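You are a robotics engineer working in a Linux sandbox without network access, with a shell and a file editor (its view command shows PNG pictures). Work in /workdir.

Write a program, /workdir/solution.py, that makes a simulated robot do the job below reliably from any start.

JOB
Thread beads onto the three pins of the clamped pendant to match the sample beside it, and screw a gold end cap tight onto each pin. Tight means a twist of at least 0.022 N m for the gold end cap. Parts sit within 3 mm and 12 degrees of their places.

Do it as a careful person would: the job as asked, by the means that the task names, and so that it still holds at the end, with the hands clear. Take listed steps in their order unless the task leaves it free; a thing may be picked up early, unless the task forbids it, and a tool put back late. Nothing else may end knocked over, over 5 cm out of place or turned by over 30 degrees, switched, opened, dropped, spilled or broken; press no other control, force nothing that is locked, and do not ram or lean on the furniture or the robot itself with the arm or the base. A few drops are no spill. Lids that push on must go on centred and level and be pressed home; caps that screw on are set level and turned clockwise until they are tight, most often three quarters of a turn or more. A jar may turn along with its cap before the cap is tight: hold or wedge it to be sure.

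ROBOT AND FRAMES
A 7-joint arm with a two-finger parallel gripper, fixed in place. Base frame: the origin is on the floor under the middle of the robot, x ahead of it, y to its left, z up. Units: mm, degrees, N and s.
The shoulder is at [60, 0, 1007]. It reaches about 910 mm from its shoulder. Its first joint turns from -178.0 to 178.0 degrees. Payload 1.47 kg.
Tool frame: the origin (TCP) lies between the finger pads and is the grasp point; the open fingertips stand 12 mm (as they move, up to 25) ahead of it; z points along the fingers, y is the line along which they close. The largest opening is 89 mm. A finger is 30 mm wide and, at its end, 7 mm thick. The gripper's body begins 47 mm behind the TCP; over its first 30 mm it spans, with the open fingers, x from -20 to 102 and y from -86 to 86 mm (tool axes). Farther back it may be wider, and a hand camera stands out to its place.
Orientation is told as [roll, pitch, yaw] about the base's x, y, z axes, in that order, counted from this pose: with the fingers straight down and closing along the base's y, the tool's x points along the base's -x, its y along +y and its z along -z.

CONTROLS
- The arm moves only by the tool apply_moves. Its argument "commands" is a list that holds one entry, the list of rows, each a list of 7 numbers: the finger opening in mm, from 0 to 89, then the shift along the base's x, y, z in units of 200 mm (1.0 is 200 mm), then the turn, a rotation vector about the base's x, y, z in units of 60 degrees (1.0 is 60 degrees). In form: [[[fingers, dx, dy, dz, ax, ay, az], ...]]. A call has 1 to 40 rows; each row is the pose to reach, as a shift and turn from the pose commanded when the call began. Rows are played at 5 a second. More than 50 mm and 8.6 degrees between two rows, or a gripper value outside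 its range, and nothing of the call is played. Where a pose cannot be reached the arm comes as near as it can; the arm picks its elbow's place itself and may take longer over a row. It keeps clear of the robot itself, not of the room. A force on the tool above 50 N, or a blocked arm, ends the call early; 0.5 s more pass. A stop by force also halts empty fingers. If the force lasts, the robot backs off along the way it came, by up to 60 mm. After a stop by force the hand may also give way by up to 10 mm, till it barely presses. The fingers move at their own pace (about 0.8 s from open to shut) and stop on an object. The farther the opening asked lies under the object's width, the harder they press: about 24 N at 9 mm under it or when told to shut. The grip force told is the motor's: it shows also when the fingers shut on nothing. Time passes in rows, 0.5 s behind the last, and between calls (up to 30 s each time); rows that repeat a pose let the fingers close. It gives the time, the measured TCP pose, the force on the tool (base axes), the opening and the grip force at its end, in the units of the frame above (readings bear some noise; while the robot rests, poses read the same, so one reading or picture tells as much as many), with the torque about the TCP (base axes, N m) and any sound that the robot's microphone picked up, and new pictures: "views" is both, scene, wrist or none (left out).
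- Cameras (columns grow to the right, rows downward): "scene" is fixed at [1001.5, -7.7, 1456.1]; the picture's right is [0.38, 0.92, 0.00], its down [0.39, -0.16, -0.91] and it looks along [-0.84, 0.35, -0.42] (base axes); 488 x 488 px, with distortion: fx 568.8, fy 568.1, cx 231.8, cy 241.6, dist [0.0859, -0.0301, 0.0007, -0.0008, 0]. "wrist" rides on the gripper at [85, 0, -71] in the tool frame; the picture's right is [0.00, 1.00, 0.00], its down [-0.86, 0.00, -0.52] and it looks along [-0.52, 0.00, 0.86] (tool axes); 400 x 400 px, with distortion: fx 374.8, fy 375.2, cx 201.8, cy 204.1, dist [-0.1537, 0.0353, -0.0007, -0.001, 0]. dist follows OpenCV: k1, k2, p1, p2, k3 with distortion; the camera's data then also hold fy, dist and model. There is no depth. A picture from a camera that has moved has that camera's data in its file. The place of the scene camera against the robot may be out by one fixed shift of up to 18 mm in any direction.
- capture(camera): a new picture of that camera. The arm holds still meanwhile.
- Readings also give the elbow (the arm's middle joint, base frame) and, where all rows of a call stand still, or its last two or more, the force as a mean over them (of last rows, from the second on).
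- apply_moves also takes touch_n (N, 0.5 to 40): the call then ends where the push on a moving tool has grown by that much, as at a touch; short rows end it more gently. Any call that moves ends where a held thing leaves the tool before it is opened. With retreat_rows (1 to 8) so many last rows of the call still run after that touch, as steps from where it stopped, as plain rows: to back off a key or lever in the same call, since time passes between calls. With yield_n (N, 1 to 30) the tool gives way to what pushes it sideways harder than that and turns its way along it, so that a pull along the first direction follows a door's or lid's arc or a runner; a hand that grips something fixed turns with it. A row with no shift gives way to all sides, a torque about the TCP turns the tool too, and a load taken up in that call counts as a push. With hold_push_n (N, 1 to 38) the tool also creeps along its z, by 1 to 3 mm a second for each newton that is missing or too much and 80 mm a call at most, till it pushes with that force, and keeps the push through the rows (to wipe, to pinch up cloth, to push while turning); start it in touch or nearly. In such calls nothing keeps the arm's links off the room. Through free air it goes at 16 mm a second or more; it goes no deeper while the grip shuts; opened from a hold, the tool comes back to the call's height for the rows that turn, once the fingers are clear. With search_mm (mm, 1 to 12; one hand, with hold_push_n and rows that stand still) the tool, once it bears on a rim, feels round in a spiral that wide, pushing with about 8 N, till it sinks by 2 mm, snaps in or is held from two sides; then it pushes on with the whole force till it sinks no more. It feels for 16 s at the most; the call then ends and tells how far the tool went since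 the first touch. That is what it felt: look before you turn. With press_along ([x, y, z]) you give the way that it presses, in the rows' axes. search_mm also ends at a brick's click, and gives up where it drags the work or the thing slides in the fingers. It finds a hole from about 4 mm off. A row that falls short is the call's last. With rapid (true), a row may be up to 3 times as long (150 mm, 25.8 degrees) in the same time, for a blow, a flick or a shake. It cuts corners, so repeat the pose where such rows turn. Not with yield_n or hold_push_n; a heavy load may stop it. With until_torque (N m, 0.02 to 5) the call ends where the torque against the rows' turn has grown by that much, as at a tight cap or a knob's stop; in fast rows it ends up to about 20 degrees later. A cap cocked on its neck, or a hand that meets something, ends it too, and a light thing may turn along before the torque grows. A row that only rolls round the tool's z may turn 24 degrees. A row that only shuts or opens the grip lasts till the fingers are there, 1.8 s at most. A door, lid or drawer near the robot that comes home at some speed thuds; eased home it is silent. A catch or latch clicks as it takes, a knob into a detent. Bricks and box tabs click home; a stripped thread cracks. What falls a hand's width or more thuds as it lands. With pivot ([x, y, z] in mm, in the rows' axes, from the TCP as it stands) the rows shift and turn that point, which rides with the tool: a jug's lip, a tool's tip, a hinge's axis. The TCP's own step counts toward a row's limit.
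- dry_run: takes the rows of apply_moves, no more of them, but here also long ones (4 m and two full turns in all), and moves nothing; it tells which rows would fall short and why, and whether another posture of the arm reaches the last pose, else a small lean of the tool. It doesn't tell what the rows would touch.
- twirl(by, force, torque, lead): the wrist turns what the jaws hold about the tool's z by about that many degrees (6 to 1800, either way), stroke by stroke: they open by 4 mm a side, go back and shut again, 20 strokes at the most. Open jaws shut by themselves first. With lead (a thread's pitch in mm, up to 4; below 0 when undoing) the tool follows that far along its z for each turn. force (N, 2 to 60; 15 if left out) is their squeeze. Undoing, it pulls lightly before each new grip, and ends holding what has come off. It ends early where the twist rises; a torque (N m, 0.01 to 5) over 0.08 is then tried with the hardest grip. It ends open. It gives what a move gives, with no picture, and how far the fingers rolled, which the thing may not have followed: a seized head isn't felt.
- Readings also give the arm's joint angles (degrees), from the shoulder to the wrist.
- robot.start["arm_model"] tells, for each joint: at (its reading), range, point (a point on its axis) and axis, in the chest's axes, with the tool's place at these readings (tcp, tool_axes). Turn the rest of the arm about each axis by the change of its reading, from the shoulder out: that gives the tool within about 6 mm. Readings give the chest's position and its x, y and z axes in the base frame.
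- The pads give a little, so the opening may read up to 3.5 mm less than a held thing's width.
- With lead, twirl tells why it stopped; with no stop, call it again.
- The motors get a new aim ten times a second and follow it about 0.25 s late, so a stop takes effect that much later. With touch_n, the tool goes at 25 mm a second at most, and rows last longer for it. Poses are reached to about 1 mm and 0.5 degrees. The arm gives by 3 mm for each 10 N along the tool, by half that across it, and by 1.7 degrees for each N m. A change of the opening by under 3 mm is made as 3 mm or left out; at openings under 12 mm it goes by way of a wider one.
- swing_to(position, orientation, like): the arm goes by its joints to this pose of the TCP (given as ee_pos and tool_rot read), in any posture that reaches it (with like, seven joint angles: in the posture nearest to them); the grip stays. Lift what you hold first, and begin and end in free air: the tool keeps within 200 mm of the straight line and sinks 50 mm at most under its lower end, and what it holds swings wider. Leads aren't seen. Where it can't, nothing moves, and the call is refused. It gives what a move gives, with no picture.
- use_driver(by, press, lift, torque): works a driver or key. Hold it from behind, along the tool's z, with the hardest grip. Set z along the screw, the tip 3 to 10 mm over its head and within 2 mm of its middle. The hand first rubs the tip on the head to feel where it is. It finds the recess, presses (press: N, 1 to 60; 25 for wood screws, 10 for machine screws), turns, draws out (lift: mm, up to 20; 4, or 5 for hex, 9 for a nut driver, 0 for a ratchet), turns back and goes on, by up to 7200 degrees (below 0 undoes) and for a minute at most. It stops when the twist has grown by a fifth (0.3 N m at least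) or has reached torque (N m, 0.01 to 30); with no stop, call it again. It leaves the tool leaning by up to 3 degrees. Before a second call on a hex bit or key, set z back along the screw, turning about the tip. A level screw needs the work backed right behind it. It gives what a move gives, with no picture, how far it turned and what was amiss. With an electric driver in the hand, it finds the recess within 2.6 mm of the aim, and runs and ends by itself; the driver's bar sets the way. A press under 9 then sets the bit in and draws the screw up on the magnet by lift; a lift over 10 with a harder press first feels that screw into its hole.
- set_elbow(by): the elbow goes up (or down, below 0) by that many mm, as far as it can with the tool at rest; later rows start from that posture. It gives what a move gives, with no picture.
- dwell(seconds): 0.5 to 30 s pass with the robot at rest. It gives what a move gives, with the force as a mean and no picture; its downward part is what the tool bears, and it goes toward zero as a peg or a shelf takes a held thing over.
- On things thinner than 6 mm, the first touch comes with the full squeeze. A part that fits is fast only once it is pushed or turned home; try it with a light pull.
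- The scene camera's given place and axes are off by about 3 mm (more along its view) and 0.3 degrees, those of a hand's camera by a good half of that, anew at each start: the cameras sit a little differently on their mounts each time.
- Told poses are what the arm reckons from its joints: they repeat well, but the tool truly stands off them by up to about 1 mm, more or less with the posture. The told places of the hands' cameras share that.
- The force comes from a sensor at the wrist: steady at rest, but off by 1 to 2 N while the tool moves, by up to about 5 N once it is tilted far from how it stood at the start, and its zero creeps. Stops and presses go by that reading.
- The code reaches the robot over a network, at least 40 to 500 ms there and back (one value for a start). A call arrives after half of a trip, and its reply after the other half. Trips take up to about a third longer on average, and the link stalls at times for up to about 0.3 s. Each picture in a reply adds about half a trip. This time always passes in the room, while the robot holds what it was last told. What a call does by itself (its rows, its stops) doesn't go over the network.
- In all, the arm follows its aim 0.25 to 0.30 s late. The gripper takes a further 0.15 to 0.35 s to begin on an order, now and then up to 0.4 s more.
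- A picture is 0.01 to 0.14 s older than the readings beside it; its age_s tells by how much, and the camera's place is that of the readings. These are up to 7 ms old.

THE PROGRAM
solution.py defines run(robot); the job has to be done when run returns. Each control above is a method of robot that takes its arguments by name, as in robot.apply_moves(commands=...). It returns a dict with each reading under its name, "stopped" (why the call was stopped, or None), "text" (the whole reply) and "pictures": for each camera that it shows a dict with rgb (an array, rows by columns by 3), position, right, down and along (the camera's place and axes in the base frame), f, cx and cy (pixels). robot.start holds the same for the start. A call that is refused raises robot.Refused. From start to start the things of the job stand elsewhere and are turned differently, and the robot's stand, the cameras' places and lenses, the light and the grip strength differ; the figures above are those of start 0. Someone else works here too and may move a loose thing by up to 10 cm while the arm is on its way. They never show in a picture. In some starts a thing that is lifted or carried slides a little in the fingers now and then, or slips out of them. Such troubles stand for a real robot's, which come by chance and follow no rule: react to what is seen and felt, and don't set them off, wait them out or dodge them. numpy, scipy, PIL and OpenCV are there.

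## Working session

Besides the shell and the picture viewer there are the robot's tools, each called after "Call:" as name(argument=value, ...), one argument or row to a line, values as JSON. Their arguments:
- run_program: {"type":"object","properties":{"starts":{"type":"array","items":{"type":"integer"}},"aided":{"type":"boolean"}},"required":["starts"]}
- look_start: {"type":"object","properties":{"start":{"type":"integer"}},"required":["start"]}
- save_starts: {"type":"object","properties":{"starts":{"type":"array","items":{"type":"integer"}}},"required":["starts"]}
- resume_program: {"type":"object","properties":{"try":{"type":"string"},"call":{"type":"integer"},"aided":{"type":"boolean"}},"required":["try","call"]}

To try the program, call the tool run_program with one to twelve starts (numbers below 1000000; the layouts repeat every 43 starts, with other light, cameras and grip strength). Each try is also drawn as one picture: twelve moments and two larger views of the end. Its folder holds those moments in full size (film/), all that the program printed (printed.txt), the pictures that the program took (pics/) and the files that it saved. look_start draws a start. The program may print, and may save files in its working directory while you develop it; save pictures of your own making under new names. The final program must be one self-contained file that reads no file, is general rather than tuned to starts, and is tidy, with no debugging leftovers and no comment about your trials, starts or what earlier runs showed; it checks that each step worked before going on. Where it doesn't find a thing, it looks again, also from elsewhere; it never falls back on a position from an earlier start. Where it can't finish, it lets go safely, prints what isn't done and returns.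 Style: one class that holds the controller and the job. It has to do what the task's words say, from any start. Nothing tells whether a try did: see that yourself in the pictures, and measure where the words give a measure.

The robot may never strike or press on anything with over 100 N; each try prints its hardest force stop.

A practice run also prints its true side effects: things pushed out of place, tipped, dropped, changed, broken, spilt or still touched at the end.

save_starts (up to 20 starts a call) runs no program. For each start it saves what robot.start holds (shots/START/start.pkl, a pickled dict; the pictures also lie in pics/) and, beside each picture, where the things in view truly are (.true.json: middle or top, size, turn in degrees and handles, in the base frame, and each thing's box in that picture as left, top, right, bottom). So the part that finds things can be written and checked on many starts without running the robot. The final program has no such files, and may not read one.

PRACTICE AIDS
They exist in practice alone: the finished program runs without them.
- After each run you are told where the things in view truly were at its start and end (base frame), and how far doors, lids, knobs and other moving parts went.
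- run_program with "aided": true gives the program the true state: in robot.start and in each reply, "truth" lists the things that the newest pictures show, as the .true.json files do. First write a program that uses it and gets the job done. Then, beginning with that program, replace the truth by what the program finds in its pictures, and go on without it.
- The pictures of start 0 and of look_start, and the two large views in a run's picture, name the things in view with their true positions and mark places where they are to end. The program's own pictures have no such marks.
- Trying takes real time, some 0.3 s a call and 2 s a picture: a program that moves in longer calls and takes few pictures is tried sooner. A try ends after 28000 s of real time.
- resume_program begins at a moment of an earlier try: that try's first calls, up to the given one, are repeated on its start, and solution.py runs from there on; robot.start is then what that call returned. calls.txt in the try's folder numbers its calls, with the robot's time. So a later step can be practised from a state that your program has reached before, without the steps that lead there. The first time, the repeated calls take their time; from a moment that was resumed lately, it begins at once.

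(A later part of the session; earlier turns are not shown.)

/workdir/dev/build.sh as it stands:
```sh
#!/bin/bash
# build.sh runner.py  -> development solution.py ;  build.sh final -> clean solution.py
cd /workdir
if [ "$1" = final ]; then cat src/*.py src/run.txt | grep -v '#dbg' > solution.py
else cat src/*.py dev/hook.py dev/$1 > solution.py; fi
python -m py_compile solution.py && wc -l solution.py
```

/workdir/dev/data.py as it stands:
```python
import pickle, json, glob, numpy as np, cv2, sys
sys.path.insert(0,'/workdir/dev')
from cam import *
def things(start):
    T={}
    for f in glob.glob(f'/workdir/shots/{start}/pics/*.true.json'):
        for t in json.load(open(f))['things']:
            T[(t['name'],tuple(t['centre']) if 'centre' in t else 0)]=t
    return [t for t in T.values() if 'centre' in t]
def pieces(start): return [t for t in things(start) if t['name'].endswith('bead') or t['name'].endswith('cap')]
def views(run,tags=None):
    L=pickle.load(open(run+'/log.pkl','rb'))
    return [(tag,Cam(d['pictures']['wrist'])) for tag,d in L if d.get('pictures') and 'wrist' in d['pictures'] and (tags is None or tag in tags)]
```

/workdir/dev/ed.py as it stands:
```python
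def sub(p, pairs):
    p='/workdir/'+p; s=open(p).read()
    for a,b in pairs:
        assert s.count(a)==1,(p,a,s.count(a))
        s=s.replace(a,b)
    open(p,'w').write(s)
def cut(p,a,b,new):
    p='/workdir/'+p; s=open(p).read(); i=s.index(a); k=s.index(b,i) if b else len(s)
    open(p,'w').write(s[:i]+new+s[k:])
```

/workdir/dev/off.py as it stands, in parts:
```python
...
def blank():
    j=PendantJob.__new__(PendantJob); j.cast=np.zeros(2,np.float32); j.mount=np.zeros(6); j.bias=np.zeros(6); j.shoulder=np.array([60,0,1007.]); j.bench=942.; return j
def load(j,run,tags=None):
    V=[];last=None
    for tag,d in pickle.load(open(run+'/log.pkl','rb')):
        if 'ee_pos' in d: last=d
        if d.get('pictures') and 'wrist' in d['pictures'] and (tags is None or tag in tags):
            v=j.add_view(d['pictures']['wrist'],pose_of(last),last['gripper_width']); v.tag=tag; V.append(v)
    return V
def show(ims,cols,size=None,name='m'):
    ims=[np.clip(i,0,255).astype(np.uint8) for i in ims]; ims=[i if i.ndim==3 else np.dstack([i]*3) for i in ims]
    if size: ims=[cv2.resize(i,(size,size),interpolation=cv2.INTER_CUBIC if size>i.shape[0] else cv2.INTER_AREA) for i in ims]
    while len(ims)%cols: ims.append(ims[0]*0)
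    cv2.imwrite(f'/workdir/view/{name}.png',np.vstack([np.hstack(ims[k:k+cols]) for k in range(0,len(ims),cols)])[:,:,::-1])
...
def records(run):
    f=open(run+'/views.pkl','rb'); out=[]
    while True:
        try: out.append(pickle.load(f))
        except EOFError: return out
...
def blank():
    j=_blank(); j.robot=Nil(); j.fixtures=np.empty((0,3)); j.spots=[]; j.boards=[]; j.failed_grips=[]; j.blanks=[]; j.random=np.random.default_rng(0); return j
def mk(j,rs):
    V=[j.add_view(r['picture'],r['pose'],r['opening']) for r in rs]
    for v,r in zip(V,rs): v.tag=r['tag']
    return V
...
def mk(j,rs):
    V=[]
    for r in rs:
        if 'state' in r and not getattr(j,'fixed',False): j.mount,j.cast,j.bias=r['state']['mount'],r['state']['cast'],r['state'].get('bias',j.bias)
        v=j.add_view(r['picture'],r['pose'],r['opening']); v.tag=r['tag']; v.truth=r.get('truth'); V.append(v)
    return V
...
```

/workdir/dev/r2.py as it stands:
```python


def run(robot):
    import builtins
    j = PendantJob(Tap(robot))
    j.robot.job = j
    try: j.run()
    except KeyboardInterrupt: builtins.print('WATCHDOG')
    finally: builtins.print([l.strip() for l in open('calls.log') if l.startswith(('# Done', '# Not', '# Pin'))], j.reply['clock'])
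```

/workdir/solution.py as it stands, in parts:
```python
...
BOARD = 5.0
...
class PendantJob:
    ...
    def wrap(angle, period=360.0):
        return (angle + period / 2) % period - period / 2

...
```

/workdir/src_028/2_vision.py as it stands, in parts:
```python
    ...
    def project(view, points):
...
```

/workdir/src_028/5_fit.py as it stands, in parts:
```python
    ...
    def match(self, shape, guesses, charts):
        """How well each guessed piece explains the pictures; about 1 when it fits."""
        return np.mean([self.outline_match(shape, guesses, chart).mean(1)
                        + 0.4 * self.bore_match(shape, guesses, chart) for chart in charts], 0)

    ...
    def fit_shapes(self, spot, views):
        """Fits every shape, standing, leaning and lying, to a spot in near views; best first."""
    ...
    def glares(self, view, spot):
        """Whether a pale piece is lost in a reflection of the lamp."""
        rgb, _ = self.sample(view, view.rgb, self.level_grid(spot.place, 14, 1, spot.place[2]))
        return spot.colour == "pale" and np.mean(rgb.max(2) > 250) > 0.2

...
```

```bash
cd /workdir; grep -n "def " src/5_fit.py; sed -n '/def inspect/,$p' src/5_fit.py
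```

```text
3:    def outline_map(self, view, middle, colour=None):
28:    def stances(self, guesses):
38:    def extent(self, shape, guesses, directions):
48:    def outline_radii(self, shape, guesses, chart):
54:    def bore_match(self, shape, guesses, chart):
71:    def edge_match(self, view, points, tangents):
78:    def outline_match(self, shape, guesses, chart):
90:    def match(self, shape, guesses, charts):
95:    def maximise(self, rate, least, most, size=48, rounds=45):
111:    def resting(self, shape, guesses):
115:    def sparkle(self, chart):
122:    def likely_shapes(self, colour, charts):
130:    def fit_shapes(self, spot, views):
134:        def rate(guesses):
153:    def refit(self, piece, view, middle, slack):
159:    def glares(self, view, spot):
164:    def inspect(self, spot):
196:    def forget(self, spot):
199:    def blanks_at(self, spot):
203:    def find_piece(self, colour, shape):
226:    def place_sample(self, views):
233:        def places(guesses):
237:        def rate(guesses):
256:    def near_side(self, view, foot):
262:    def threaded_match(self, shape, guesses, charts):
278:    def read_bead(self, views, foot, turn):
305:    def read_stack(self, views, foot, top, turn):
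314:    def read_sample(self):
    def inspect(self, spot):
        """Looks closely at a spot until it is clear what lies there and how; None if nothing."""
        taken, views, best = [], [], None
        for _ in range(4):
            fresh = self.close_views(spot.place, taken)
            taken += fresh
            fresh = [view for view in fresh if not self.glares(view, spot)]
            again = [s.place for view in fresh for s in self.spot_pieces(view)
                     if s.colour == spot.colour and np.linalg.norm(s.place - spot.place) < 22]
            if again and best is None:
                spot.place = np.median(again + [again[0], spot.place], axis=0)
            views += fresh
            if len(views) < 2 or not fresh:
                continue
            best, *others = self.fit_shapes(spot, views)
            rival = next(fit for fit in others
                         if (fit.shape, fit.stance) != (best.shape, best.stance)
                         or abs(self.wrap(fit.guess[3] - best.guess[3], 180)) > 40)
            print("inspect", spot.colour, spot.place, best.shape, best.stance, best.guess, round(best.ground - self.bench, 1), round(best.mark, 2), "|", rival.shape, rival.stance, round(rival.mark, 2))  #dbg
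            if best.mark < 0.35:
                views, best = [], None
                if not again or len(taken) > 2:
                    break
                continue
            spot.place, spot.shape = best.guess[:3], best.shape
            if best.mark > rival.mark + 0.05 or len(views) > 4:
                break
        if best is None:
            self.forget(spot)
            self.blanks.append(spot.place)
        return best

    def forget(self, spot):
        self.spots = [other for other in self.spots if other is not spot]

    def blanks_at(self, spot):
        """How often a close look at this place has shown nothing."""
        return sum(np.linalg.norm(place[:2] - spot.place[:2]) < 13 for place in self.blanks)

    def find_piece(self, colour, shape):
        """A fresh fit of a piece of this kind; looks over the bench again where none is known."""
        for number in range(5):
            if number == 3:
                self.spots = [spot for spot in self.spots if spot.colour != colour]
            if number:
                self.enter_spots(self.survey(number - 1))
            for _ in range(8):
                spots = [s for s in self.spots if s.colour == colour and s.shape in (None, shape)]
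                if not spots:
                    break
                spot = min(spots, key=lambda s: (
                    s.shape is None, self.blanks_at(s), s.strength < SURE_SPOT,
                    np.linalg.norm(s.place - self.pose[:3])))
                piece = self.inspect(spot)
                if piece is not None and piece.shape == shape:
                    return piece
                if piece is None and spot.strength > SURE_SPOT and self.blanks_at(spot) < 3:
                    self.enter_spots(self.look_down([spot.place], self.outward, 330))
        raise RuntimeError(f"no {colour} {shape} piece was found")

    # ------------------------------------------------------------------ reading a row of beads

    def place_sample(self, views):
        """Sets the sample's place and turn exactly, by its three gold caps."""
        golds = [cv2.GaussianBlur(self.feature(view, "gold"), (0, 0), 1.5) for view in views]
        heights = np.outer([pin.tip[2] - self.bench + 1 for pin in self.pins], UP)
        across, up = (v.ravel() for v in np.meshgrid([-8, -4.5, 0, 4.5, 8], [-4, 0, 3, 10]))
        inside = (np.abs(across) < 6) & (up < 7)

        def places(guesses):
            return (self.model.place + guesses[:, None] * [1, 1, 0] + heights
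                    + np.array(PIN_PLACES)[:, None] * self.unit(self.model.turn + guesses[:, 2:]))

        def rate(guesses):
            caps, total = places(guesses), 0
            for view, gold in zip(views, golds):
                right = self.unit(self.bearing(self.model.place - view.place) + 90)
                patch = np.outer(across, right) + np.outer(up, UP)
                tint, _ = self.sample(view, gold, caps[:, :, None] + patch)
                total += tint[..., inside].mean((1, 2)) - tint[..., ~inside].mean((1, 2))
            return total / len(views)

        guess, _ = self.maximise(rate, [-12, -12, -20], [12, 12, 20])
        tops = []
        for cap in places(guess[None])[0]:
            charts = [self.outline_map(view, cap, "gold") for view in views]
            middle, slack = np.append(cap, [0, 0, 0]), np.array([4, 4, 0, 0, 0, 0])
            tops.append(self.maximise(lambda g: self.match("cap", g, charts),
                                      middle - slack, middle + slack)[0][:2])
        self.model.place[:2], self.model.turn = np.mean(tops, 0), self.bearing(tops[2] - tops[0])
        print("placed", self.model.place, self.model.turn, np.linalg.norm(np.diff(tops, axis=0), axis=1))  #dbg

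    def near_side(self, view, foot):
        """Points on the side of a threaded bead that faces the camera, given its lower end."""
        toward, right = self.plan_axes(self.bearing(view.place - foot))
        across, up = np.meshgrid(np.linspace(-4, 4, 17), [2.5, 4.0, 5.5])
        return foot + 6.5 * toward + across[..., None] * right + up[..., None] * UP

    def threaded_match(self, shape, guesses, charts):
        """How well the lower outline and the upright edges of a threaded bead show."""
        sides, (radius, half) = SHAPES[shape][0], SHAPES[shape][1][-1]
        total, highest = 0, np.sin(np.arctan((2 * half - 6) / 7))
        for chart in charts:
            shown = chart.rays[:, 2] / chart.rays[:, 2].max() < highest
            total += self.outline_match(shape, guesses, chart)[:, shown].mean(1)
            if sides:
                spins = guesses[:, 3:4] + guesses[:, 5:6]
                corners = self.unit(spins + (np.arange(sides) + 0.5) * 360 / sides)
                points = (guesses[:, None, None, :3] + (radius + 0.9) * corners[:, :, None]
                          + np.outer([-3, -1, 1, 3], UP))
                edges = self.edge_match(chart.view, points, UP).mean(2) - 0.12
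                total += 0.25 * np.sum(edges * (corners @ -chart.sight > 0.55), 1)
        return total / len(charts)

    def read_bead(self, views, foot, turn):
        """The bead whose lower end is at this point, with its lead over the next best shape."""
        patches = [(view, self.near_side(view, foot)) for view in views]
        chroma = np.array([self.sample(view, view.chroma, points)[0] for view, points in patches])
        light = np.array([self.sample(view, view.light, points)[0] for view, points in patches])
        tints = {c: self.tint(chroma, c).mean() for c in COLOURS if c not in ("pale", "gold")}
        colour = max(tints, key=tints.get) if max(tints.values()) > 0.3 else "pale"
        stripes = np.median(np.abs(np.diff(light, 2, axis=2)))
        print("  tints", round(max(tints.values()), 2), round(stripes, 3), end=" ")  #dbg
        if colour == "pale" and stripes > 0.025:
            return SimpleNamespace(colour=colour, shape="ribbed", spin=0, lead=1,
                                   middle=foot + HALF_LENGTH["ribbed"] * UP)
        charts = [self.outline_map(view, foot + 3 * UP) for view in views]
        fits = []
        for shape in PLAIN_SHAPES:
            sides, half = SHAPES[shape][0], HALF_LENGTH[shape]
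            middle = np.array([*(foot + half * UP), turn, 0, 90])
            slack = np.array([1.1, 1.1, 1.4, 0, 0, 180 / sides if sides else 0])
            guess, mark = self.maximise(lambda g: self.threaded_match(shape, g, charts),
                                        middle - slack, middle + slack, 32, 25)
            fits.append(SimpleNamespace(colour=colour, shape=shape, spin=guess[5] - 90, mark=mark,
                                        middle=guess[:3]))
        best, *others = sorted(fits, key=lambda fit: -fit.mark)
        best.lead = best.mark - others[0].mark
        print(colour, best.shape, round(best.spin), others[0].shape[:3], round(best.mark, 2), round(best.lead, 2), best.middle - foot - SHAPES[best.shape][1][-1][1] * UP)  #dbg
        return best

    def read_stack(self, views, foot, top, turn):
        """The beads on one pin, from the bottom up."""
        beads = []
        while foot[2] < top - 5:
            beads.append(self.read_bead(views, foot, turn))
            half = HALF_LENGTH[beads[-1].shape]
            foot = np.append(foot[:2], (foot[2] + half + beads[-1].middle[2]) / 2 + half + 0.1)
        return beads

    def read_sample(self):
        """Notes for each pin the beads that the sample shows; looks again while one is in doubt."""
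        views = self.side_views(self.model, (-35, 0, 35))
        for angles in ((25, 10, -20), (-30, -10, 20), (-25, 0, 30)):
            views = self.side_views(self.model, angles, views)
            self.place_sample(views)
            self.enter_clamp(self.clamp)
            self.add_fixture(self.model, SAMPLE_BLOCKS)
            turn = self.outward + 90 + self.wrap(self.model.turn - self.outward - 90, 180)
            for pin, along in zip(self.pins, PIN_PLACES):
                foot = self.model.place + along * self.unit(turn) + (SEAT_HEIGHT + 1.2) * UP
                pin.wanted = self.read_stack(views, foot, pin.tip[2] - 6, turn)
            if min(bead.lead for pin in self.pins for bead in pin.wanted) > 0.05:
                break
        outer = [("pink", "barrel"), ("teal", "cube"), ("pale", "round")]  #dbg
        middle = [("pale", "ribbed"), ("purple", "hexagonal"), ("pink", "round"), ("blue", "barrel"), ("pale", "cube")]  #dbg
        for pin, wanted in zip(self.pins, (outer, middle, outer)):  #dbg
            if [(b.colour, b.shape) for b in pin.wanted] != wanted: print("MISREAD"); pin.wanted = [SimpleNamespace(colour=c, shape=s, spin=15 * (s == "hexagonal")) for c, s in wanted]  #dbg
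```

```bash
cd /workdir; grep -n "^# \(view\|inspect pale \[519\|inspect pale \[500.86\|inspect pale \[499.88\|inspect pale \[504\)" runs/035_start235463/calls.log | grep -B3 "inspect pale" | cut -c1-120; sed -n 1,163p src/5_fit.py; cat dev/off.py | head -60
```

```text
352:# view 71 ['close_views', 'inspect']
355:# view 72 ['close_views', 'inspect']
357:# view 73 ['close_views', 'inspect']
359:# inspect pale [519.85 418.84 949.2 ] round lying [518.   418.48 947.85  83.39  90.     0.  ] -0.6 0.57 | hexagonal 
365:# view 74 ['pick_up', 'bring']
380:# view 75 ['close_views', 'inspect']
382:# view 76 ['close_views', 'inspect']
384:# inspect pale [500.86 380.   949.2 ] round lying [499.88 380.05 953.52 118.94  90.     0.  ] 5.0 0.41 | hexagonal s
386:# view 77 ['close_views', 'inspect']
388:# view 78 ['close_views', 'inspect']
390:# inspect pale [499.88 380.05 953.52] round lying [499.95 380.22 953.48 116.57  90.     0.  ] 5.0 0.45 | round lying
--
403:# view 81 ['pick_up', 'bring']
418:# view 82 ['close_views', 'inspect']
420:# view 83 ['close_views', 'inspect']
422:# inspect pale [504.01 379.27 949.2 ] round lying [500.11 379.25 953.3  183.36  90.     0.  ] 4.8 0.81 | hexagonal l
    # ------------------------------------------------------------------ telling pieces apart

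    def outline_map(self, view, middle, colour=None):
        """Rays from a piece's middle across the line of sight, rated for where its colour ends."""
        distance = np.linalg.norm(middle - view.place)
        sight = (middle - view.place) / distance
        across = np.cross(view.axes[1], sight)
        across /= np.linalg.norm(across)
        plane = np.array([across, np.cross(sight, across)])
        chart = SimpleNamespace(
            view=view, middle=middle, sight=sight, rating=None,
            rays=self.unit(RAY_ANGLES)[:, :2] @ plane,
            normals=self.unit(NORMAL_ANGLES)[:, :2] @ plane - 7.5 / distance * sight)
        if colour:
            points = middle + chart.rays[:, None] * RAY_STEPS[:, None]
            rgb, seen = self.sample(view, view.rgb, points)
            chroma, _ = self.sample(view, view.chroma, points)
            chroma = ndimage.gaussian_filter1d(chroma, 0.6, 0, mode="wrap")
            ground = np.median(chroma[:, RAY_STEPS > 13], axis=(0, 1))
            own = self.tint(chroma - np.clip(ground, -0.03, 0.03), colour) * seen
            gain = np.cumsum(own - 0.35, 1) * RAY_STEPS[1]
            gain -= gain.max(1, keepdims=True)
            slope = np.linalg.norm(ndimage.gaussian_filter1d(rgb, 1.0, 1, order=1), axis=2)
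            edge = slope * np.exp(gain / 0.7)
            chart.rating = edge / (edge.max(1, keepdims=True) + 0.3) + 0.1 * np.maximum(gain, -4)
        return chart

    def stances(self, guesses):
        """Middles, bore axes and the two directions across them, from rows of
        [x, y, z, bearing of the axis, its tilt, spin about it]."""
        tilt, spin = np.radians(guesses[:, 4:5]), np.radians(guesses[:, 5:6])
        ahead, left = self.unit(guesses[:, 3]), self.unit(guesses[:, 3] + 90)
        axis = ahead * np.sin(tilt) + UP * np.cos(tilt)
        down = ahead * np.cos(tilt) - UP * np.sin(tilt)
        return (guesses[:, :3], axis, down * np.cos(spin) + left * np.sin(spin),
                left * np.cos(spin) - down * np.sin(spin))

    def extent(self, shape, guesses, directions):
        """How far each guessed piece reaches from its middle in each direction."""
        sides, outline = SHAPES[shape]
        along, flat, other = (v @ directions.T for v in self.stances(guesses)[1:])
        spread = np.hypot(flat, other)
        if sides:
            sector = 2 * np.pi / sides
            spread = spread * np.cos(np.arctan2(other, flat) % sector - sector / 2)
        return np.maximum.reduce([radius * spread + height * along for radius, height in outline])

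    def outline_radii(self, shape, guesses, chart):
        support = (self.extent(shape, guesses, chart.normals)
                   + (guesses[:, :3] - chart.middle) @ chart.normals.T)
        nearness = (1 / np.maximum(support, 0.5)).astype(np.float32)
        return 1 / (nearness[:, NEAR_NORMALS] * NEAR_COSINES).max(2)

    def bore_match(self, shape, guesses, chart):
        """Above zero where the bore should show and is dark, below zero where it is not."""
        middle, axis, flat, other = self.stances(guesses)
        facing = axis @ -chart.sight
        end = middle + axis * np.sign(facing)[:, None] * (HALF_LENGTH[shape] - BORE_SINK)
        circle = self.unit(np.arange(0.0, 360.0, 36.0))
        spokes = circle[:, :1] * flat[:, None] + circle[:, 1:2] * other[:, None]
        radii = np.array([BORE_RADIUS - 0.6, BORE_RADIUS + 0.7, 4.0, 5.8])[:, None, None]
        rings = end[:, None, None] + radii * spokes[:, None]
        light, _ = self.sample(chart.view, chart.view.light, rings)
        contrast = np.tanh((light[:, 1] - light[:, 0]) / 0.5).mean(1) - 0.25
        if shape == "ribbed":
            # The metal bead's hollow end mirrors the dark above it, out to its bright rim.
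            contrast = 0.5 * contrast + np.tanh((light[:, 3] - light[:, 2]) / 0.5).mean(1) + 0.1
        shows = np.clip((np.abs(facing) - 0.2) / 0.3, 0, 1)
        return contrast * shows * ((facing < 0) | (shape != "cap"))

    def edge_match(self, view, points, tangents):
        """About 1 where a sharp edge runs through a point along its tangent, else less."""
        run = self.project(view, points + 0.1 * tangents) - self.project(view, points)
        x, y = np.moveaxis(run / np.linalg.norm(run, axis=-1, keepdims=True), -1, 0)
        xx, xy, yy = np.moveaxis(self.sample(view, view.edges, points)[0], -1, 0)
        return xx + yy - 3 * (xx * x * x + 2 * xy * x * y + yy * y * y)

    def outline_match(self, shape, guesses, chart):
        """For each guess and ray, how well the picture bears out the guessed outline."""
        radii = np.minimum(self.outline_radii(shape, guesses, chart), RAY_STEPS[-2])
        points = chart.middle + chart.rays * radii[..., None]
        marks = self.edge_match(chart.view, points, np.roll(points, 1, 1) - np.roll(points, -1, 1))
        if chart.rating is None:
            return marks
        part, whole = np.modf(radii / RAY_STEPS[1])
        ray, whole = np.arange(len(chart.rays)), whole.astype(int)
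        rating = chart.rating[ray, whole] * (1 - part) + chart.rating[ray, whole + 1] * part
        return 0.5 * marks + 0.7 * rating

    def match(self, shape, guesses, charts):
        """How well each guessed piece explains the pictures; about 1 when it fits."""
        return np.mean([self.outline_match(shape, guesses, chart).mean(1)
                        + 0.4 * self.bore_match(shape, guesses, chart) for chart in charts], 0)

    def maximise(self, rate, least, most, size=48, rounds=45):
        """Differential evolution within the bounds: the best guess and its rating."""
        flock = self.random.uniform(least, most, (6 * size, len(least)))
        marks = rate(flock)
        kept = np.argsort(-marks)[:size]
        flock, marks = flock[kept], marks[kept]
        for _ in range(rounds):
            leader = flock[np.argsort(-marks)[self.random.integers(size // 5, size=size)]]
            one, other = flock[self.random.integers(size, size=(2, size))]
            pace = self.random.uniform(0.4, 0.9, (size, 1))
            trial = np.clip(flock + pace * (leader - flock + one - other), least, most)
            trial_marks = rate(trial)
            better = trial_marks > marks
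            flock[better], marks[better] = trial[better], trial_marks[better]
        return flock[marks.argmax()], marks.max()

    def resting(self, shape, guesses):
        """The same guesses, with the height counted to the middle instead of the lowest point."""
        return guesses + self.extent(shape, guesses, -UP[None]) * [0, 0, 1, 0, 0, 0]

    def sparkle(self, chart):
        """How much of a piece is small bright flecks, as on polished metal."""
        x, y = np.meshgrid(*[np.linspace(-10, 10, 51)] * 2)
        points = chart.middle + np.dstack([x, y]) @ chart.rays[[0, len(RAY_ANGLES) // 4]]
        light, _ = self.sample(chart.view, chart.view.light, points)
        return np.maximum(light - ndimage.median_filter(light, 5), 0)[np.hypot(x, y) < 7.5].mean()

    def likely_shapes(self, colour, charts):
        """Only caps are gold, and of the pale beads only the ribbed silver one sparkles."""
        if colour == "gold":
            return ["cap"]
        sparkle = np.mean([self.sparkle(chart) for chart in charts]) if colour == "pale" else 0
        if sparkle: print("sparkle", round(sparkle, 4))  #dbg
        return PLAIN_SHAPES * int(sparkle < 0.012) + ["ribbed"] * int(sparkle > 0.008)

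    def fit_shapes(self, spot, views):
        """Fits every shape, standing, leaning and lying, to a spot in near views; best first."""
        charts = [self.outline_map(view, spot.place, spot.colour) for view in views]

        def rate(guesses):
            off_level = np.abs(np.abs(guesses[:, 2] - self.bench - BOARD / 2) - BOARD / 2)
            return self.match(shape, self.resting(shape, guesses), charts) - 0.03 * off_level ** 2

        fits = []
        for shape in self.likely_shapes(spot.colour, charts):
            spin = 360 / SHAPES[shape][0] if SHAPES[shape][0] else 0
            ranges = [("standing", (0, 0, 0), (BOARD, 0, 0, spin), 0.0),
                      ("leaning", (0, 21, 0), (0, 360, 40, spin), 0.08)]
            ranges += [("lying", (bearing - 10, 90, 0), (BOARD, bearing + 100, 90, 0), 0.03)
                       for bearing in range(0, 360 if shape == "cap" else 180, 90)]
            for stance, least, (step, *most), doubt in ranges:
                guess, mark = self.maximise(rate, [*(spot.place[:2] - 5), self.bench - 1.5, *least],
                                            [*(spot.place[:2] + 5), self.bench + step + 1.5, *most])
                fits.append(SimpleNamespace(
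                    shape=shape, stance=stance, spot=spot, views=views, mark=mark - doubt,
                    ground=guess[2], guess=self.resting(shape, guess[None])[0]))
        return sorted(fits, key=lambda fit: -fit.mark)

    def refit(self, piece, view, middle, slack):
        """Fits a known piece near a pose, within a slack for each number of its guess."""
        chart = self.outline_map(view, middle[:3], piece.spot.colour)
        return self.maximise(lambda g: self.match(piece.shape, g, [chart]),
                             middle - slack, middle + slack, 32, 25)

    def glares(self, view, spot):
        """Whether a pale piece is lost in a reflection of the lamp."""
        rgb, _ = self.sample(view, view.rgb, self.level_grid(spot.place, 14, 1, spot.place[2]))
        return spot.colour == "pale" and np.mean(rgb.max(2) > 250) > 0.2

# offline access to the program's class
import glob, pickle, sys, time, numpy as np, cv2
from data import things, pieces
src=''.join(open(f).read() for f in sorted(glob.glob('/workdir/src/*.py')))
exec(compile(src,'/workdir/dev/built.py','exec')); open('/workdir/dev/built.py','w').write(src)
np.set_printoptions(suppress=True,linewidth=170,precision=2)
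def pose_of(d):
    R=Rotation.from_euler('xyz',d['tool_rot'],degrees=True).as_matrix()@np.diag([-1.,1,-1])
    return np.array([*d['ee_pos'],np.degrees(np.arctan2(R[0,1],-R[1,1])),np.degrees(np.arctan2(R[2,0],-R[2,2]))])
def blank():
    j=PendantJob.__new__(PendantJob); j.cast=np.zeros(2,np.float32); j.mount=np.zeros(6); j.bias=np.zeros(6); j.shoulder=np.array([60,0,1007.]); j.bench=942.; return j
def load(j,run,tags=None):
    V=[];last=None
    for tag,d in pickle.load(open(run+'/log.pkl','rb')):
        if 'ee_pos' in d: last=d
        if d.get('pictures') and 'wrist' in d['pictures'] and (tags is None or tag in tags):
            v=j.add_view(d['pictures']['wrist'],pose_of(last),last['gripper_width']); v.tag=tag; V.append(v)
    return V
def show(ims,cols,size=None,name='m'):
    ims=[np.clip(i,0,255).astype(np.uint8) for i in ims]; ims=[i if i.ndim==3 else np.dstack([i]*3) for i in ims]
    if size: ims=[cv2.resize(i,(size,size),interpolation=cv2.INTER_CUBIC if size>i.shape[0] else cv2.INTER_AREA) for i in ims]
    while len(ims)%cols: ims.append(ims[0]*0)
    cv2.imwrite(f'/workdir/view/{name}.png',np.vstack([np.hstack(ims[k:k+cols]) for k in range(0,len(ims),cols)])[:,:,::-1])
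class Nil:
    def keep(s,*a): pass
def records(run):
    f=open(run+'/views.pkl','rb'); out=[]
    while True:
        try: out.append(pickle.load(f))
        except EOFError: return out
_blank=blank
def blank():
    j=_blank(); j.robot=Nil(); j.fixtures=np.empty((0,3)); j.spots=[]; j.boards=[]; j.failed_grips=[]; j.blanks=[]; j.random=np.random.default_rng(0); return j
def mk(j,rs):
    V=[j.add_view(r['picture'],r['pose'],r['opening']) for r in rs]
    for v,r in zip(V,rs): v.tag=r['tag']
    return V
import re, json, os
def setup(run):
    """Replays the set-up of a run offline; gives the job and the close-view pairs."""
    rs=records(run); j=blank(); log=open(run+'/calls.log').read()
    m=re.search(r'# clamp namespace\(match=\S+ turn=np.float64\((.*?)\), place=array\(\[(.*?)\]',log)
    j.clamp=SimpleNamespace(turn=float(m[1]),place=np.array(eval(m[2]),float)); j.bench=j.clamp.place[2]
    j.outward=j.azimuth(j.clamp.place)+j.wrap(j.clamp.turn+90-j.azimuth(j.clamp.place),180)
    j.balance_colours(mk(j,[r for r in rs if 'find_clamp' in r['tag']]))
    import io,contextlib
    with contextlib.redirect_stdout(io.StringIO()): j.fit_pins(mk(j,[r for r in rs if 'measure_pins' in r['tag']]))
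    j.add_fixture(j.clamp,CLAMP_BLOCKS)
    m=re.findall(r'# sample namespace\(match=\S+ turn=np.float64\((.*?)\), place=array\(\[(.*?)\]',log)[-1]
    j.model=SimpleNamespace(turn=float(m[0]),place=np.array(eval(m[1]),float)); j.add_fixture(j.model,SAMPLE_BLOCKS)
    j.log=log; j.rs=rs
    return j
def pairs(j):
    out=[]
    for m in re.finditer(r'# spot (\w+) \[(.*?)\] (\S+)\n((?:(?!# spot).*\n)*)',j.log):
        ks=[int(k) for k in re.findall(r'# view (\d+)',m[4])]
        if 'travel short' in m[4] or len(ks)<2: continue
        out.append((SimpleNamespace(colour=m[1],place=np.array(m[2].split(),float),strength=float(m[3])),ks[:2]))
    return out
def overlay(j,fit,view,size=160,half=16):
```

```bash
cd /workdir/dev; python - <<'EOF'
from off import *
rs=records('/workdir/runs/035_start235463'); j=blank()
ims=[]
for k,p in [(70,[517,419,947]),(71,[517,419,947]),(72,[517,419,947]),(73,[517,419,947]),(74,[517,419,947]),(75,[500,380,953]),(76,[500,380,953]),(77,[500,380,953]),(82,[500,380,953]),(83,[500,380,953])]:
    r=rs[k]; st=r['state']; j.bias,j.mount,j.cast,j.bench=st['bias'],st['mount'],st['cast'],st['bench']
    v=mk(j,[r])[0]; u=j.project(v,np.array([p],float))[0]
    im=cv2.getRectSubPix(np.ascontiguousarray(r['picture']['rgb']),(70,70),(float(u[0]),float(u[1]))); ims.append(im); print(k,r['pose'],u)
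show(ims,5,200)
EOF
```

```text
70 [ 538.4  359.4 1038.6   60.     0. ] [91.66 97.47]
71 [ 505.6  462.7 1012.7   60.1    0. ] [269.82 265.78]
72 [ 460.5  432.6 1038.3  -60.1    0.1] [107.09  98.53]
73 [ 565.5  410.5 1012.9  -60.1    0.1] [282.71 263.79]
74 [520.   433.7  990.8   83.19  -5.  ] [200.87 258.22]
75 [ 484.7  319.9 1043.    29.9    0. ] [99.06 92.49]
76 [ 507.3  425.3 1017.7   29.9    0. ] [279.2 261.8]
77 [ 441.9  361.7 1043.1  -30.     0.1] [99.6  97.17]
82 [ 557.3  368.5 1043.8  120.1    0. ] [102.77 101.14]
83 [ 451.1  389.9 1016.9  119.7    0. ] [281.33 267.48]
```

View /workdir/view/m.png

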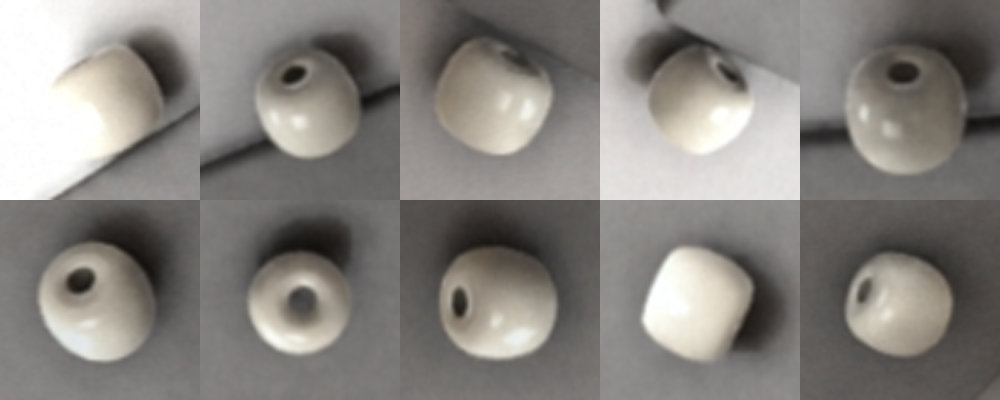

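```bash
cd /workdir/dev
nproc; cat > T_round.py <<'EOF'
# offline: first pair of every inspect, fitted with the present source; prints old (logged) against new
import sys, io, contextlib
from off import *
from multiprocessing import Pool
def cases(run):
    out=[]; views=[]
    for l in open(run+'/calls.log'):
        m=re.match(r"# view (\d+) \['close_views', 'inspect'\]",l)
        if m: views.append(int(m[1])); continue
        m=re.match(r"# inspect (\w+) \[(.*?)\] (\w+) (\w+) \[(.*?)\] (\S+) (\S+) \| (\w+) (\w+) (\S+)",l)
        if m:
            if len(views)>=2: out.append((run,views[-2:] if len(views)<3 else views[-4:],m[1],np.array(m[2].split(),float),m[3],m[4],np.array(m[5].split(),float),float(m[7]),float(m[10])))
            views=[]
        elif l.startswith('# view'): views=[]
    return out
def one(run):
    cv2.setNumThreads(1)
    rs=records(run); j=blank(); res=[]
    for run,ks,colour,place,shape,stance,guess,mark,rival in cases(run):
        if colour=='gold' or (ONLY and stance=='standing' and mark>0.75): continue
        st=rs[ks[0]]['state']; j.bias,j.mount,j.cast,j.bench=st['bias'],st['mount'],st['cast'],st['bench']
        spot=SimpleNamespace(colour=colour,place=place,strength=1,shape=None)
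        V=[v for v in mk(j,[rs[k] for k in ks]) if not j.glares(v,spot)]
        if len(V)<2: continue
        with contextlib.redirect_stdout(io.StringIO()): b,*o=j.fit_shapes(spot,V)
        r=next(f for f in o if (f.shape,f.stance)!=(b.shape,b.stance) or abs(j.wrap(f.guess[3]-b.guess[3],180))>40)
        res.append((run[14:],ks[0],colour,shape,stance,round(guess[3]),mark,rival,b.shape,b.stance,round(b.guess[3]),round(b.guess[4]),round(b.mark,2),r.shape,r.stance,round(r.mark,2)))
    return res
ONLY=sys.argv[1]=='few'
runs=sorted(r for p in sys.argv[2:] for r in glob.glob(f'/workdir/runs/{p}_*') if os.path.exists(r+'/views.pkl'))
with Pool(os.cpu_count()) as p: R=sum(p.map(one,runs,1),[])
pickle.dump(R,open('/tmp/round.pkl','wb'))
print(len(R),'fits')
for r in R:
    changed=r[3:5]!=r[8:10]
    if max(r[6],r[12])>0.3 and (changed or (r[8]=='round' and r[9]=='lying') or (r[12]-r[15]<0.08 and r[6]-r[7]>0.12)): print('*' if changed else ' ',*r)
EOF
rm -rf ../src_034; cp -r ../src ../src_034
python - <<'EOF'
from ed import *
sub('src/5_fit.py', [('''            ranges += [("lying", (bearing - 10, 90, 0), (BOARD, bearing + 100, 90, 0), 0.03)
                       for bearing in range(0, 360 if shape == "cap" else 180, 90)]
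''', '''            # A round bead can come to rest anywhere on its bulge.
            tilt = 55 if shape == "round" else 90
            ranges += [("lying", (bearing - 10, tilt, 0), (BOARD, bearing + 100, 90, 0), 0.03)
                       for bearing in range(0, 360 if shape in ("cap", "round") else 180, 90)]
''')])
EOF
time OMP_NUM_THREADS=1 timeout 550 python T_round.py few 035 032 031 028
```

```text
2
78 fits
  028_start23 48 pale round lying 10 0.42 0.36 round lying 190 90 0.41 cube lying 0.36
* 028_start36 58 pale ribbed standing 0 0.65 0.64 ribbed leaning 254 21 0.68 ribbed standing 0.65
  028_start38 48 pale round lying 88 0.64 0.53 round lying 266 85 0.7 hexagonal lying 0.53
  028_start38 51 pale round lying 69 0.53 0.46 round lying 134 55 0.95 round lying 0.56
  028_start38 54 pale round lying 170 0.5 0.4 round lying 167 55 0.59 round lying 0.57
* 028_start38 57 pale round leaning 175 0.49 0.48 round lying 169 55 0.88 round leaning 0.49
  028_start38 59 pale round lying 53 0.43 0.41 round lying 173 55 0.81 round lying 0.47
  028_start38 61 pale round lying 54 0.42 0.41 round lying 167 55 0.6 round lying 0.59
  028_start38 64 pale round lying 179 0.62 0.4 round lying 179 86 0.64 round lying 0.53
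* 028_start38 76 pale ribbed standing 0 0.57 0.54 ribbed leaning 164 21 0.56 ribbed standing 0.56
  035_start235463 70 pale round lying 83 0.57 0.41 round lying 83 83 0.58 hexagonal lying 0.42
  035_start235463 75 pale round lying 119 0.41 0.39 round lying 43 55 0.81 round lying 0.47
  035_start235463 77 pale round lying 117 0.45 0.4 round lying 43 55 0.81 round lying 0.49
  035_start235463 79 pale round lying 119 0.44 0.43 round lying 38 55 0.68 round lying 0.63
  035_start235463 82 pale round lying 183 0.81 0.5 round lying 3 90 0.81 round lying 0.55
* 035_start235463 90 pale ribbed standing 0 0.6 0.59 ribbed leaning 187 21 0.63 ribbed standing 0.62
* 035_start235463 92 pale ribbed standing 0 0.57 0.57 ribbed leaning 165 21 0.55 ribbed standing 0.5
real	1m53.657s
user	2m55.250s
sys	0m1.406s
```

```bash
cd /workdir/dev; sed -i 's/tilt = 55 if shape == "round" else 90/tilt = 30 if shape == "round" else 90/' ../src/5_fit.py; time OMP_NUM_THREADS=1 timeout 570 python T_round.py few 035 032 031 028 027 026 | grep -v "ribbed standing.*ribbed"; grep "^# \(inspect pale\|grip \|set down\)" ../runs/028_start38/calls.log | sed 's/  */ /g' | cut -c3-140 | sed -n '/round lying/,+22p' | head -24
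```

```text
162 fits
  027_start22 28 pink barrel lying 5 0.63 0.47 barrel lying 5 90 0.62 round lying 0.58
  028_start23 48 pale round lying 10 0.42 0.36 round lying 12 85 0.38 cube lying 0.36
  028_start38 48 pale round lying 88 0.64 0.53 round lying 267 85 0.7 hexagonal lying 0.53
  028_start38 51 pale round lying 69 0.53 0.46 round lying 134 45 1.05 round lying 0.62
  028_start38 54 pale round lying 170 0.5 0.4 round lying 167 46 0.69 round lying 0.57
* 028_start38 57 pale round leaning 175 0.49 0.48 round lying 170 47 0.95 round lying 0.56
  028_start38 59 pale round lying 53 0.43 0.41 round lying 170 46 0.92 cube leaning 0.38
  028_start38 61 pale round lying 54 0.42 0.41 round lying 166 47 0.7 round lying 0.59
  028_start38 64 pale round lying 179 0.62 0.4 round lying 179 86 0.64 round lying 0.47
  035_start235463 70 pale round lying 83 0.57 0.41 round lying 83 83 0.58 round lying 0.43
  035_start235463 75 pale round lying 119 0.41 0.39 round lying 40 45 0.95 round lying 0.6
  035_start235463 77 pale round lying 117 0.45 0.4 round lying 43 47 0.94 round lying 0.49
  035_start235463 79 pale round lying 119 0.44 0.43 round lying 42 48 0.76 round lying 0.63
  035_start235463 82 pale round lying 183 0.81 0.5 round lying 3 90 0.81 hexagonal lying 0.5
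inspect pale [519.76 419.17 949.2 ] round lying [517.44 418.25 947.81 87.96 90. 0. ] -0.7 0.64 | hexagonal lying 0.53
grip [517.79 428.12 969. 87.96 -5. ] [-7.99 -0. 21.97] False 231 85 0.0 room 99.0
set down [496.7 380.81 952.88] 6.425315676863875
inspect pale [500.02 381.64 949.2 ] round lying [495.84 382.05 953.74 69.28 90. 0. ] 5.2 0.53 | hexagonal leaning 0.46
grip [499.67 392.16 973.89 69.28 -15. ] [-5.23 0. 22.26] False 163 75 0.0 room 99.0
set down [497.02 380.29 954.51] 5.22532246389153
inspect pale [499.24 380.65 949.2 ] round lying [498.86 380.42 953.63 169.98 90. 0. ] 5.1 0.5 | round lying 0.4
grip [488.21 382.3 973.78 169.98 -15. ] [-5.23 -0. 22.26] False 167 75 0.0 room 90.2
inspect pale [503.82 381.31 949.2 ] round leaning [502.33 380.43 949.4 175.07 40. 0. ] 0.0 0.49 | hexagonal leaning 0.48
inspect pale [502.33 380.43 949.4 ] round lying [498.92 380.87 953.7 53.06 90. 0. ] 5.2 0.43 | round lying 0.41
inspect pale [498.92 380.87 953.7 ] round lying [498.91 380.87 953.67 53.74 90. 0. ] 5.2 0.42 | round lying 0.41
grip [505.85 390.33 973. 53.74 -10. ] [-8.2 -0. 21.08] False 196 80 0.0 room 99.0
set down [497.15 379.77 953.19] 5.99395250629459
inspect pale [497.61 381.02 949.2 ] round lying [496.67 381.35 952.87 178.95 90. 0. ] 4.4 0.62 | hexagonal standing 0.4
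grip [485.75 381.55 973.45 178.95 -15. ] [-5.23 -0. 22.7 ] False 179 75 0.0 room 89.0
set down [482.19 379.64 954.23] 5.12531567686392
inspect pale [487.49 378.8 949.2 ] round standing [484.24 377.92 953.01 0. 0. 0. ] 6.1 1.03 | hexagonal standing 0.68
grip [484.24 377.92 972.66 90. 0. ] [ 0. 0. 19.65] True 0 0 0.0 room 85.1
inspect pale [570.63 431.41 949.2 ] cube standing [567.89 431.73 946.73 0. 0. 1.52] 0.0 0.82 | barrel leaning 0.62
inspect pale [424.59 479.74 949.2 ] ribbed standing [423.24 477.37 945.2 0. 0. 0. ] 0.5 0.61 | ribbed leaning 0.57
inspect pale [423.24 477.37 945.2 ] ribbed standing [423.19 477.18 944.89 0. 0. 0. ] 0.2 0.61 | ribbed leaning 0.57
inspect pale [423.19 477.18 944.89] ribbed standing [422.84 477.06 944.83 0. 0. 0. ] 0.1 0.57 | ribbed leaning 0.54
grip [422.84 477.06 966.73 90. 0. ] [ 0. 0. 21.9] True 0 0 0.0 room 99.0
real	2m47.264s
user	4m38.101s
sys	0m2.283s
```

```bash
cd /workdir/dev; cp ../src_034/5_fit.py ../src/5_fit.py; grep -n "stance\b" ../src/*.py | cut -c1-140; python - <<'EOF'
from ed import *
sub('src/5_fit.py', [('''                       for bearing in range(0, 360 if shape == "cap" else 180, 90)]
''', '''                       for bearing in range(0, 360 if shape == "cap" else 180, 90)]
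            if shape == "round":
                # A round bead can also rest aslant, on the shoulder of its bulge.
                ranges += [("aslant", (bearing - 10, 42, 0), (BOARD, bearing + 190, 50, 0), 0.08)
                           for bearing in (0, 180)]
'''), ('"""Fits every shape, standing, leaning and lying, to a spot in near views; best first."""', '"""Fits every shape, in each way that it can rest, to a spot in near views; best first."""')])
EOF
sed -i "s/(r\[8\]=='round' and r\[9\]=='lying')/(r[8]=='round' and r[9]!='standing')/" T_round.py
time OMP_NUM_THREADS=1 timeout 570 python T_round.py all 035 032 028 | grep -v "ribbed standing.*ribbed"
```

```text
../src/0_head.py:73:# How far down a pin a bead is surely on it, and the places, as (distance, bearing from the
../src/2_vision.py:168:        distance = (height - view.place[2]) / view.axes[2, 2]
../src/2_vision.py:169:        grid = self.level_grid(view.place + distance * view.axes[2], round(0.7 * distance), 1,
../src/3_motion.py:77:    def withdrawn(self, pose, distance):
../src/3_motion.py:78:        """The pose drawn back along the fingers by one distance or several."""
../src/3_motion.py:79:        return pose - np.multiply.outer(distance, np.append(self.axes(pose)[:, 2], [0, 0]))
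../src/3_motion.py:197:        """Goes straight on in stages of (distance, step); tells whether something stopped it."""
../src/3_motion.py:199:        for distance, step in stages:
../src/3_motion.py:200:            if distance > 0:
../src/3_motion.py:201:                depths += list(depths[-1] + np.linspace(0, distance, int(distance / step) + 2)[1:])
../src/3_motion.py:226:    def viewing_pose(self, target, heading, lean, distance, right=0.0, down=0.0):
../src/3_motion.py:227:        """The pose that shows the target at this distance, so far off the picture's middle."""
../src/3_motion.py:229:        place = target - looking @ [-down, right, distance]
../src/4_setup.py:64:        for distance in (182, 200):
../src/4_setup.py:66:            poses = [self.viewing_pose(target, self.outward + turn, 0, distance, right)
../src/4_setup.py:192:        poses = self.unwound([self.viewing_pose(target, heading, lean, distance, 0, down)
../src/4_setup.py:194:                              for distance in (178, 190, 205, 225)
../src/4_setup.py:213:        for heading, lean, distance in product(self.outward + np.arange(-180, 180, 30),
../src/4_setup.py:215:            pair = self.unwound([self.viewing_pose(target, heading, lean, distance, -45, -45),
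../src/4_setup.py:216:                                 self.viewing_pose(target, heading, lean, distance + 15, 35, 30)])
../src/4_setup.py:218:            cost = 4 * distance + 150 * stale + 6 * abs(lean) + abs(pair[0, 3] - self.pose[3])
../src/5_fit.py:5:        distance = np.linalg.norm(middle - view.place)
../src/5_fit.py:6:        sight = (middle - view.place) / distance
../src/5_fit.py:13:            normals=self.unit(NORMAL_ANGLES)[:, :2] @ plane - 7.5 / distance * sight)
../src/5_fit.py:145:            for stance, least, (step, *most), doubt in ranges:
../src/5_fit.py:149:                    shape=shape, stance=stance, spot=spot, views=views, mark=mark - doubt,
../src/5_fit.py:180:                         if (fit.shape, fit.stance) != (best.shape, best.stance)
../src/5_fit.py:182:            print("inspect", spot.colour, spot.place, best.shape, best.stance, best.guess, round(best.ground - self.benc
../src/6_pick.py:36:        if piece.stance == "standing":
../src/6_pick.py:79:        standing, cap = piece.stance == "standing", piece.shape == "cap"
../src/7_job.py:28:        for tries, (distance, angle) in enumerate(PROBES):
../src/7_job.py:31:                          self.shifted(distance * self.unit(over[3] + angle), over), rest=1)
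316 fits
  028_start23 48 pale round lying 10 0.42 0.36 round lying 10 90 0.41 cube lying 0.36
  028_start38 48 pale round lying 88 0.64 0.53 round lying 88 90 0.64 hexagonal lying 0.53
* 028_start38 51 pale round lying 69 0.53 0.46 round aslant 134 45 1.0 round lying 0.53
* 028_start38 54 pale round lying 170 0.5 0.4 round aslant 167 46 0.64 round lying 0.5
* 028_start38 57 pale round leaning 175 0.49 0.48 round aslant 169 47 0.9 round leaning 0.49
* 028_start38 59 pale round lying 53 0.43 0.41 round aslant 170 46 0.87 round lying 0.46
* 028_start38 61 pale round lying 54 0.42 0.41 round aslant 166 47 0.65 round lying 0.5
  028_start38 64 pale round lying 179 0.62 0.4 round lying -1 90 0.62 round aslant 0.41
  035_start235463 70 pale round lying 83 0.57 0.41 round lying 84 90 0.57 hexagonal lying 0.41
* 035_start235463 75 pale round lying 119 0.41 0.39 round aslant 40 45 0.9 round aslant 0.49
* 035_start235463 77 pale round lying 117 0.45 0.4 round aslant 44 47 0.89 round lying 0.49
* 035_start235463 79 pale round lying 119 0.44 0.43 round aslant 42 48 0.7 round lying 0.55
  035_start235463 82 pale round lying 183 0.81 0.5 round lying 183 90 0.81 hexagonal lying 0.5
real	6m55.865s
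user	11m56.478s
sys	0m0.926s
```

```bash
cd /workdir/dev; grep "^# \(inspect pale\|grip \|set down\)" ../runs/028_start23/calls.log | sed 's/  */ /g' | cut -c3-140 | grep -A4 "round lying \[" | head -8; python - <<'EOF'
from off import *
R=pickle.load(open('/tmp/round.pkl','rb'))
print(sorted((r[12],r[0],r[1],r[2],r[8],r[9],r[13],r[15]) for r in R if 0.3<r[12]<0.56 and r[8]!='ribbed'))
rs=records('/workdir/runs/028_start23'); j=blank()
log=open('/workdir/runs/028_start23/calls.log').read()
p=np.array(re.search(r'inspect pale \[.*?\] round lying \[(.*?)\]',log)[1].split(),float)[:3]
ims=[]
for k in range(48,53):
    r=rs[k]; st=r['state']; j.bias,j.mount,j.cast,j.bench=st['bias'],st['mount'],st['cast'],st['bench']
    v=mk(j,[r])[0]; u=j.project(v,np.array([p],float))[0]
    ims.append(cv2.getRectSubPix(np.ascontiguousarray(r['picture']['rgb']),(70,70),(float(u[0]),float(u[1]))))
show(ims,5,180)
EOF
```

```text
inspect pale [205.31 565.48 949.4 ] round lying [204.48 562.75 947.3 10.35 90. 0. ] -1.4 0.42 | cube lying 0.36
grip [194.2 560.87 967.83 190.35 -10. ] [-6.72 -0. 22.04] False 195 80 0.0 room 99.0
set down [154.73 558.2 949.23] 0.3939525062945677
inspect pale [158.27 560.16 949.4 ] round standing [158.83 557.91 947.07 0. 0. 0. ] -0.1 1.0 | cube standing 0.69
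grip [158.83 557.91 966.72 135. 0. ] [ 0. 0. 19.65] True 0 0 0.0 room 99.0
[(np.float64(0.33), '028_start23', 33, 'pink', 'barrel', 'standing', 'round', np.float64(0.26)), (np.float64(0.41), '028_start23', 48, 'pale', 'round', 'lying', 'cube', np.float64(0.36)), (np.float64(0.44), '028_start36', 38, 'teal', 'cube', 'standing', 'cube', np.float64(0.28)), (np.float64(0.5), '032_start40', 41, 'pale', 'cube', 'lying', 'hexagonal', np.float64(0.4)), (np.float64(0.54), '032_start40', 66, 'pale', 'cube', 'lying', 'hexagonal', np.float64(0.42))]
```

View /workdir/view/m.png

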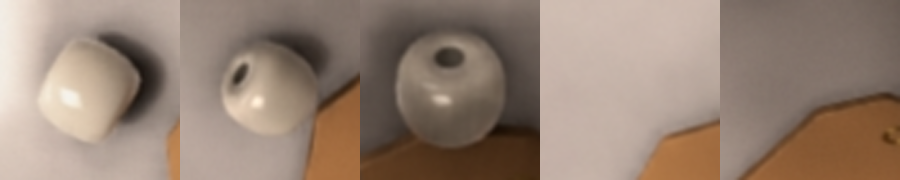

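```bash
cd /workdir; dev/build.sh r2.py
```

```text
1637 solution.py
```

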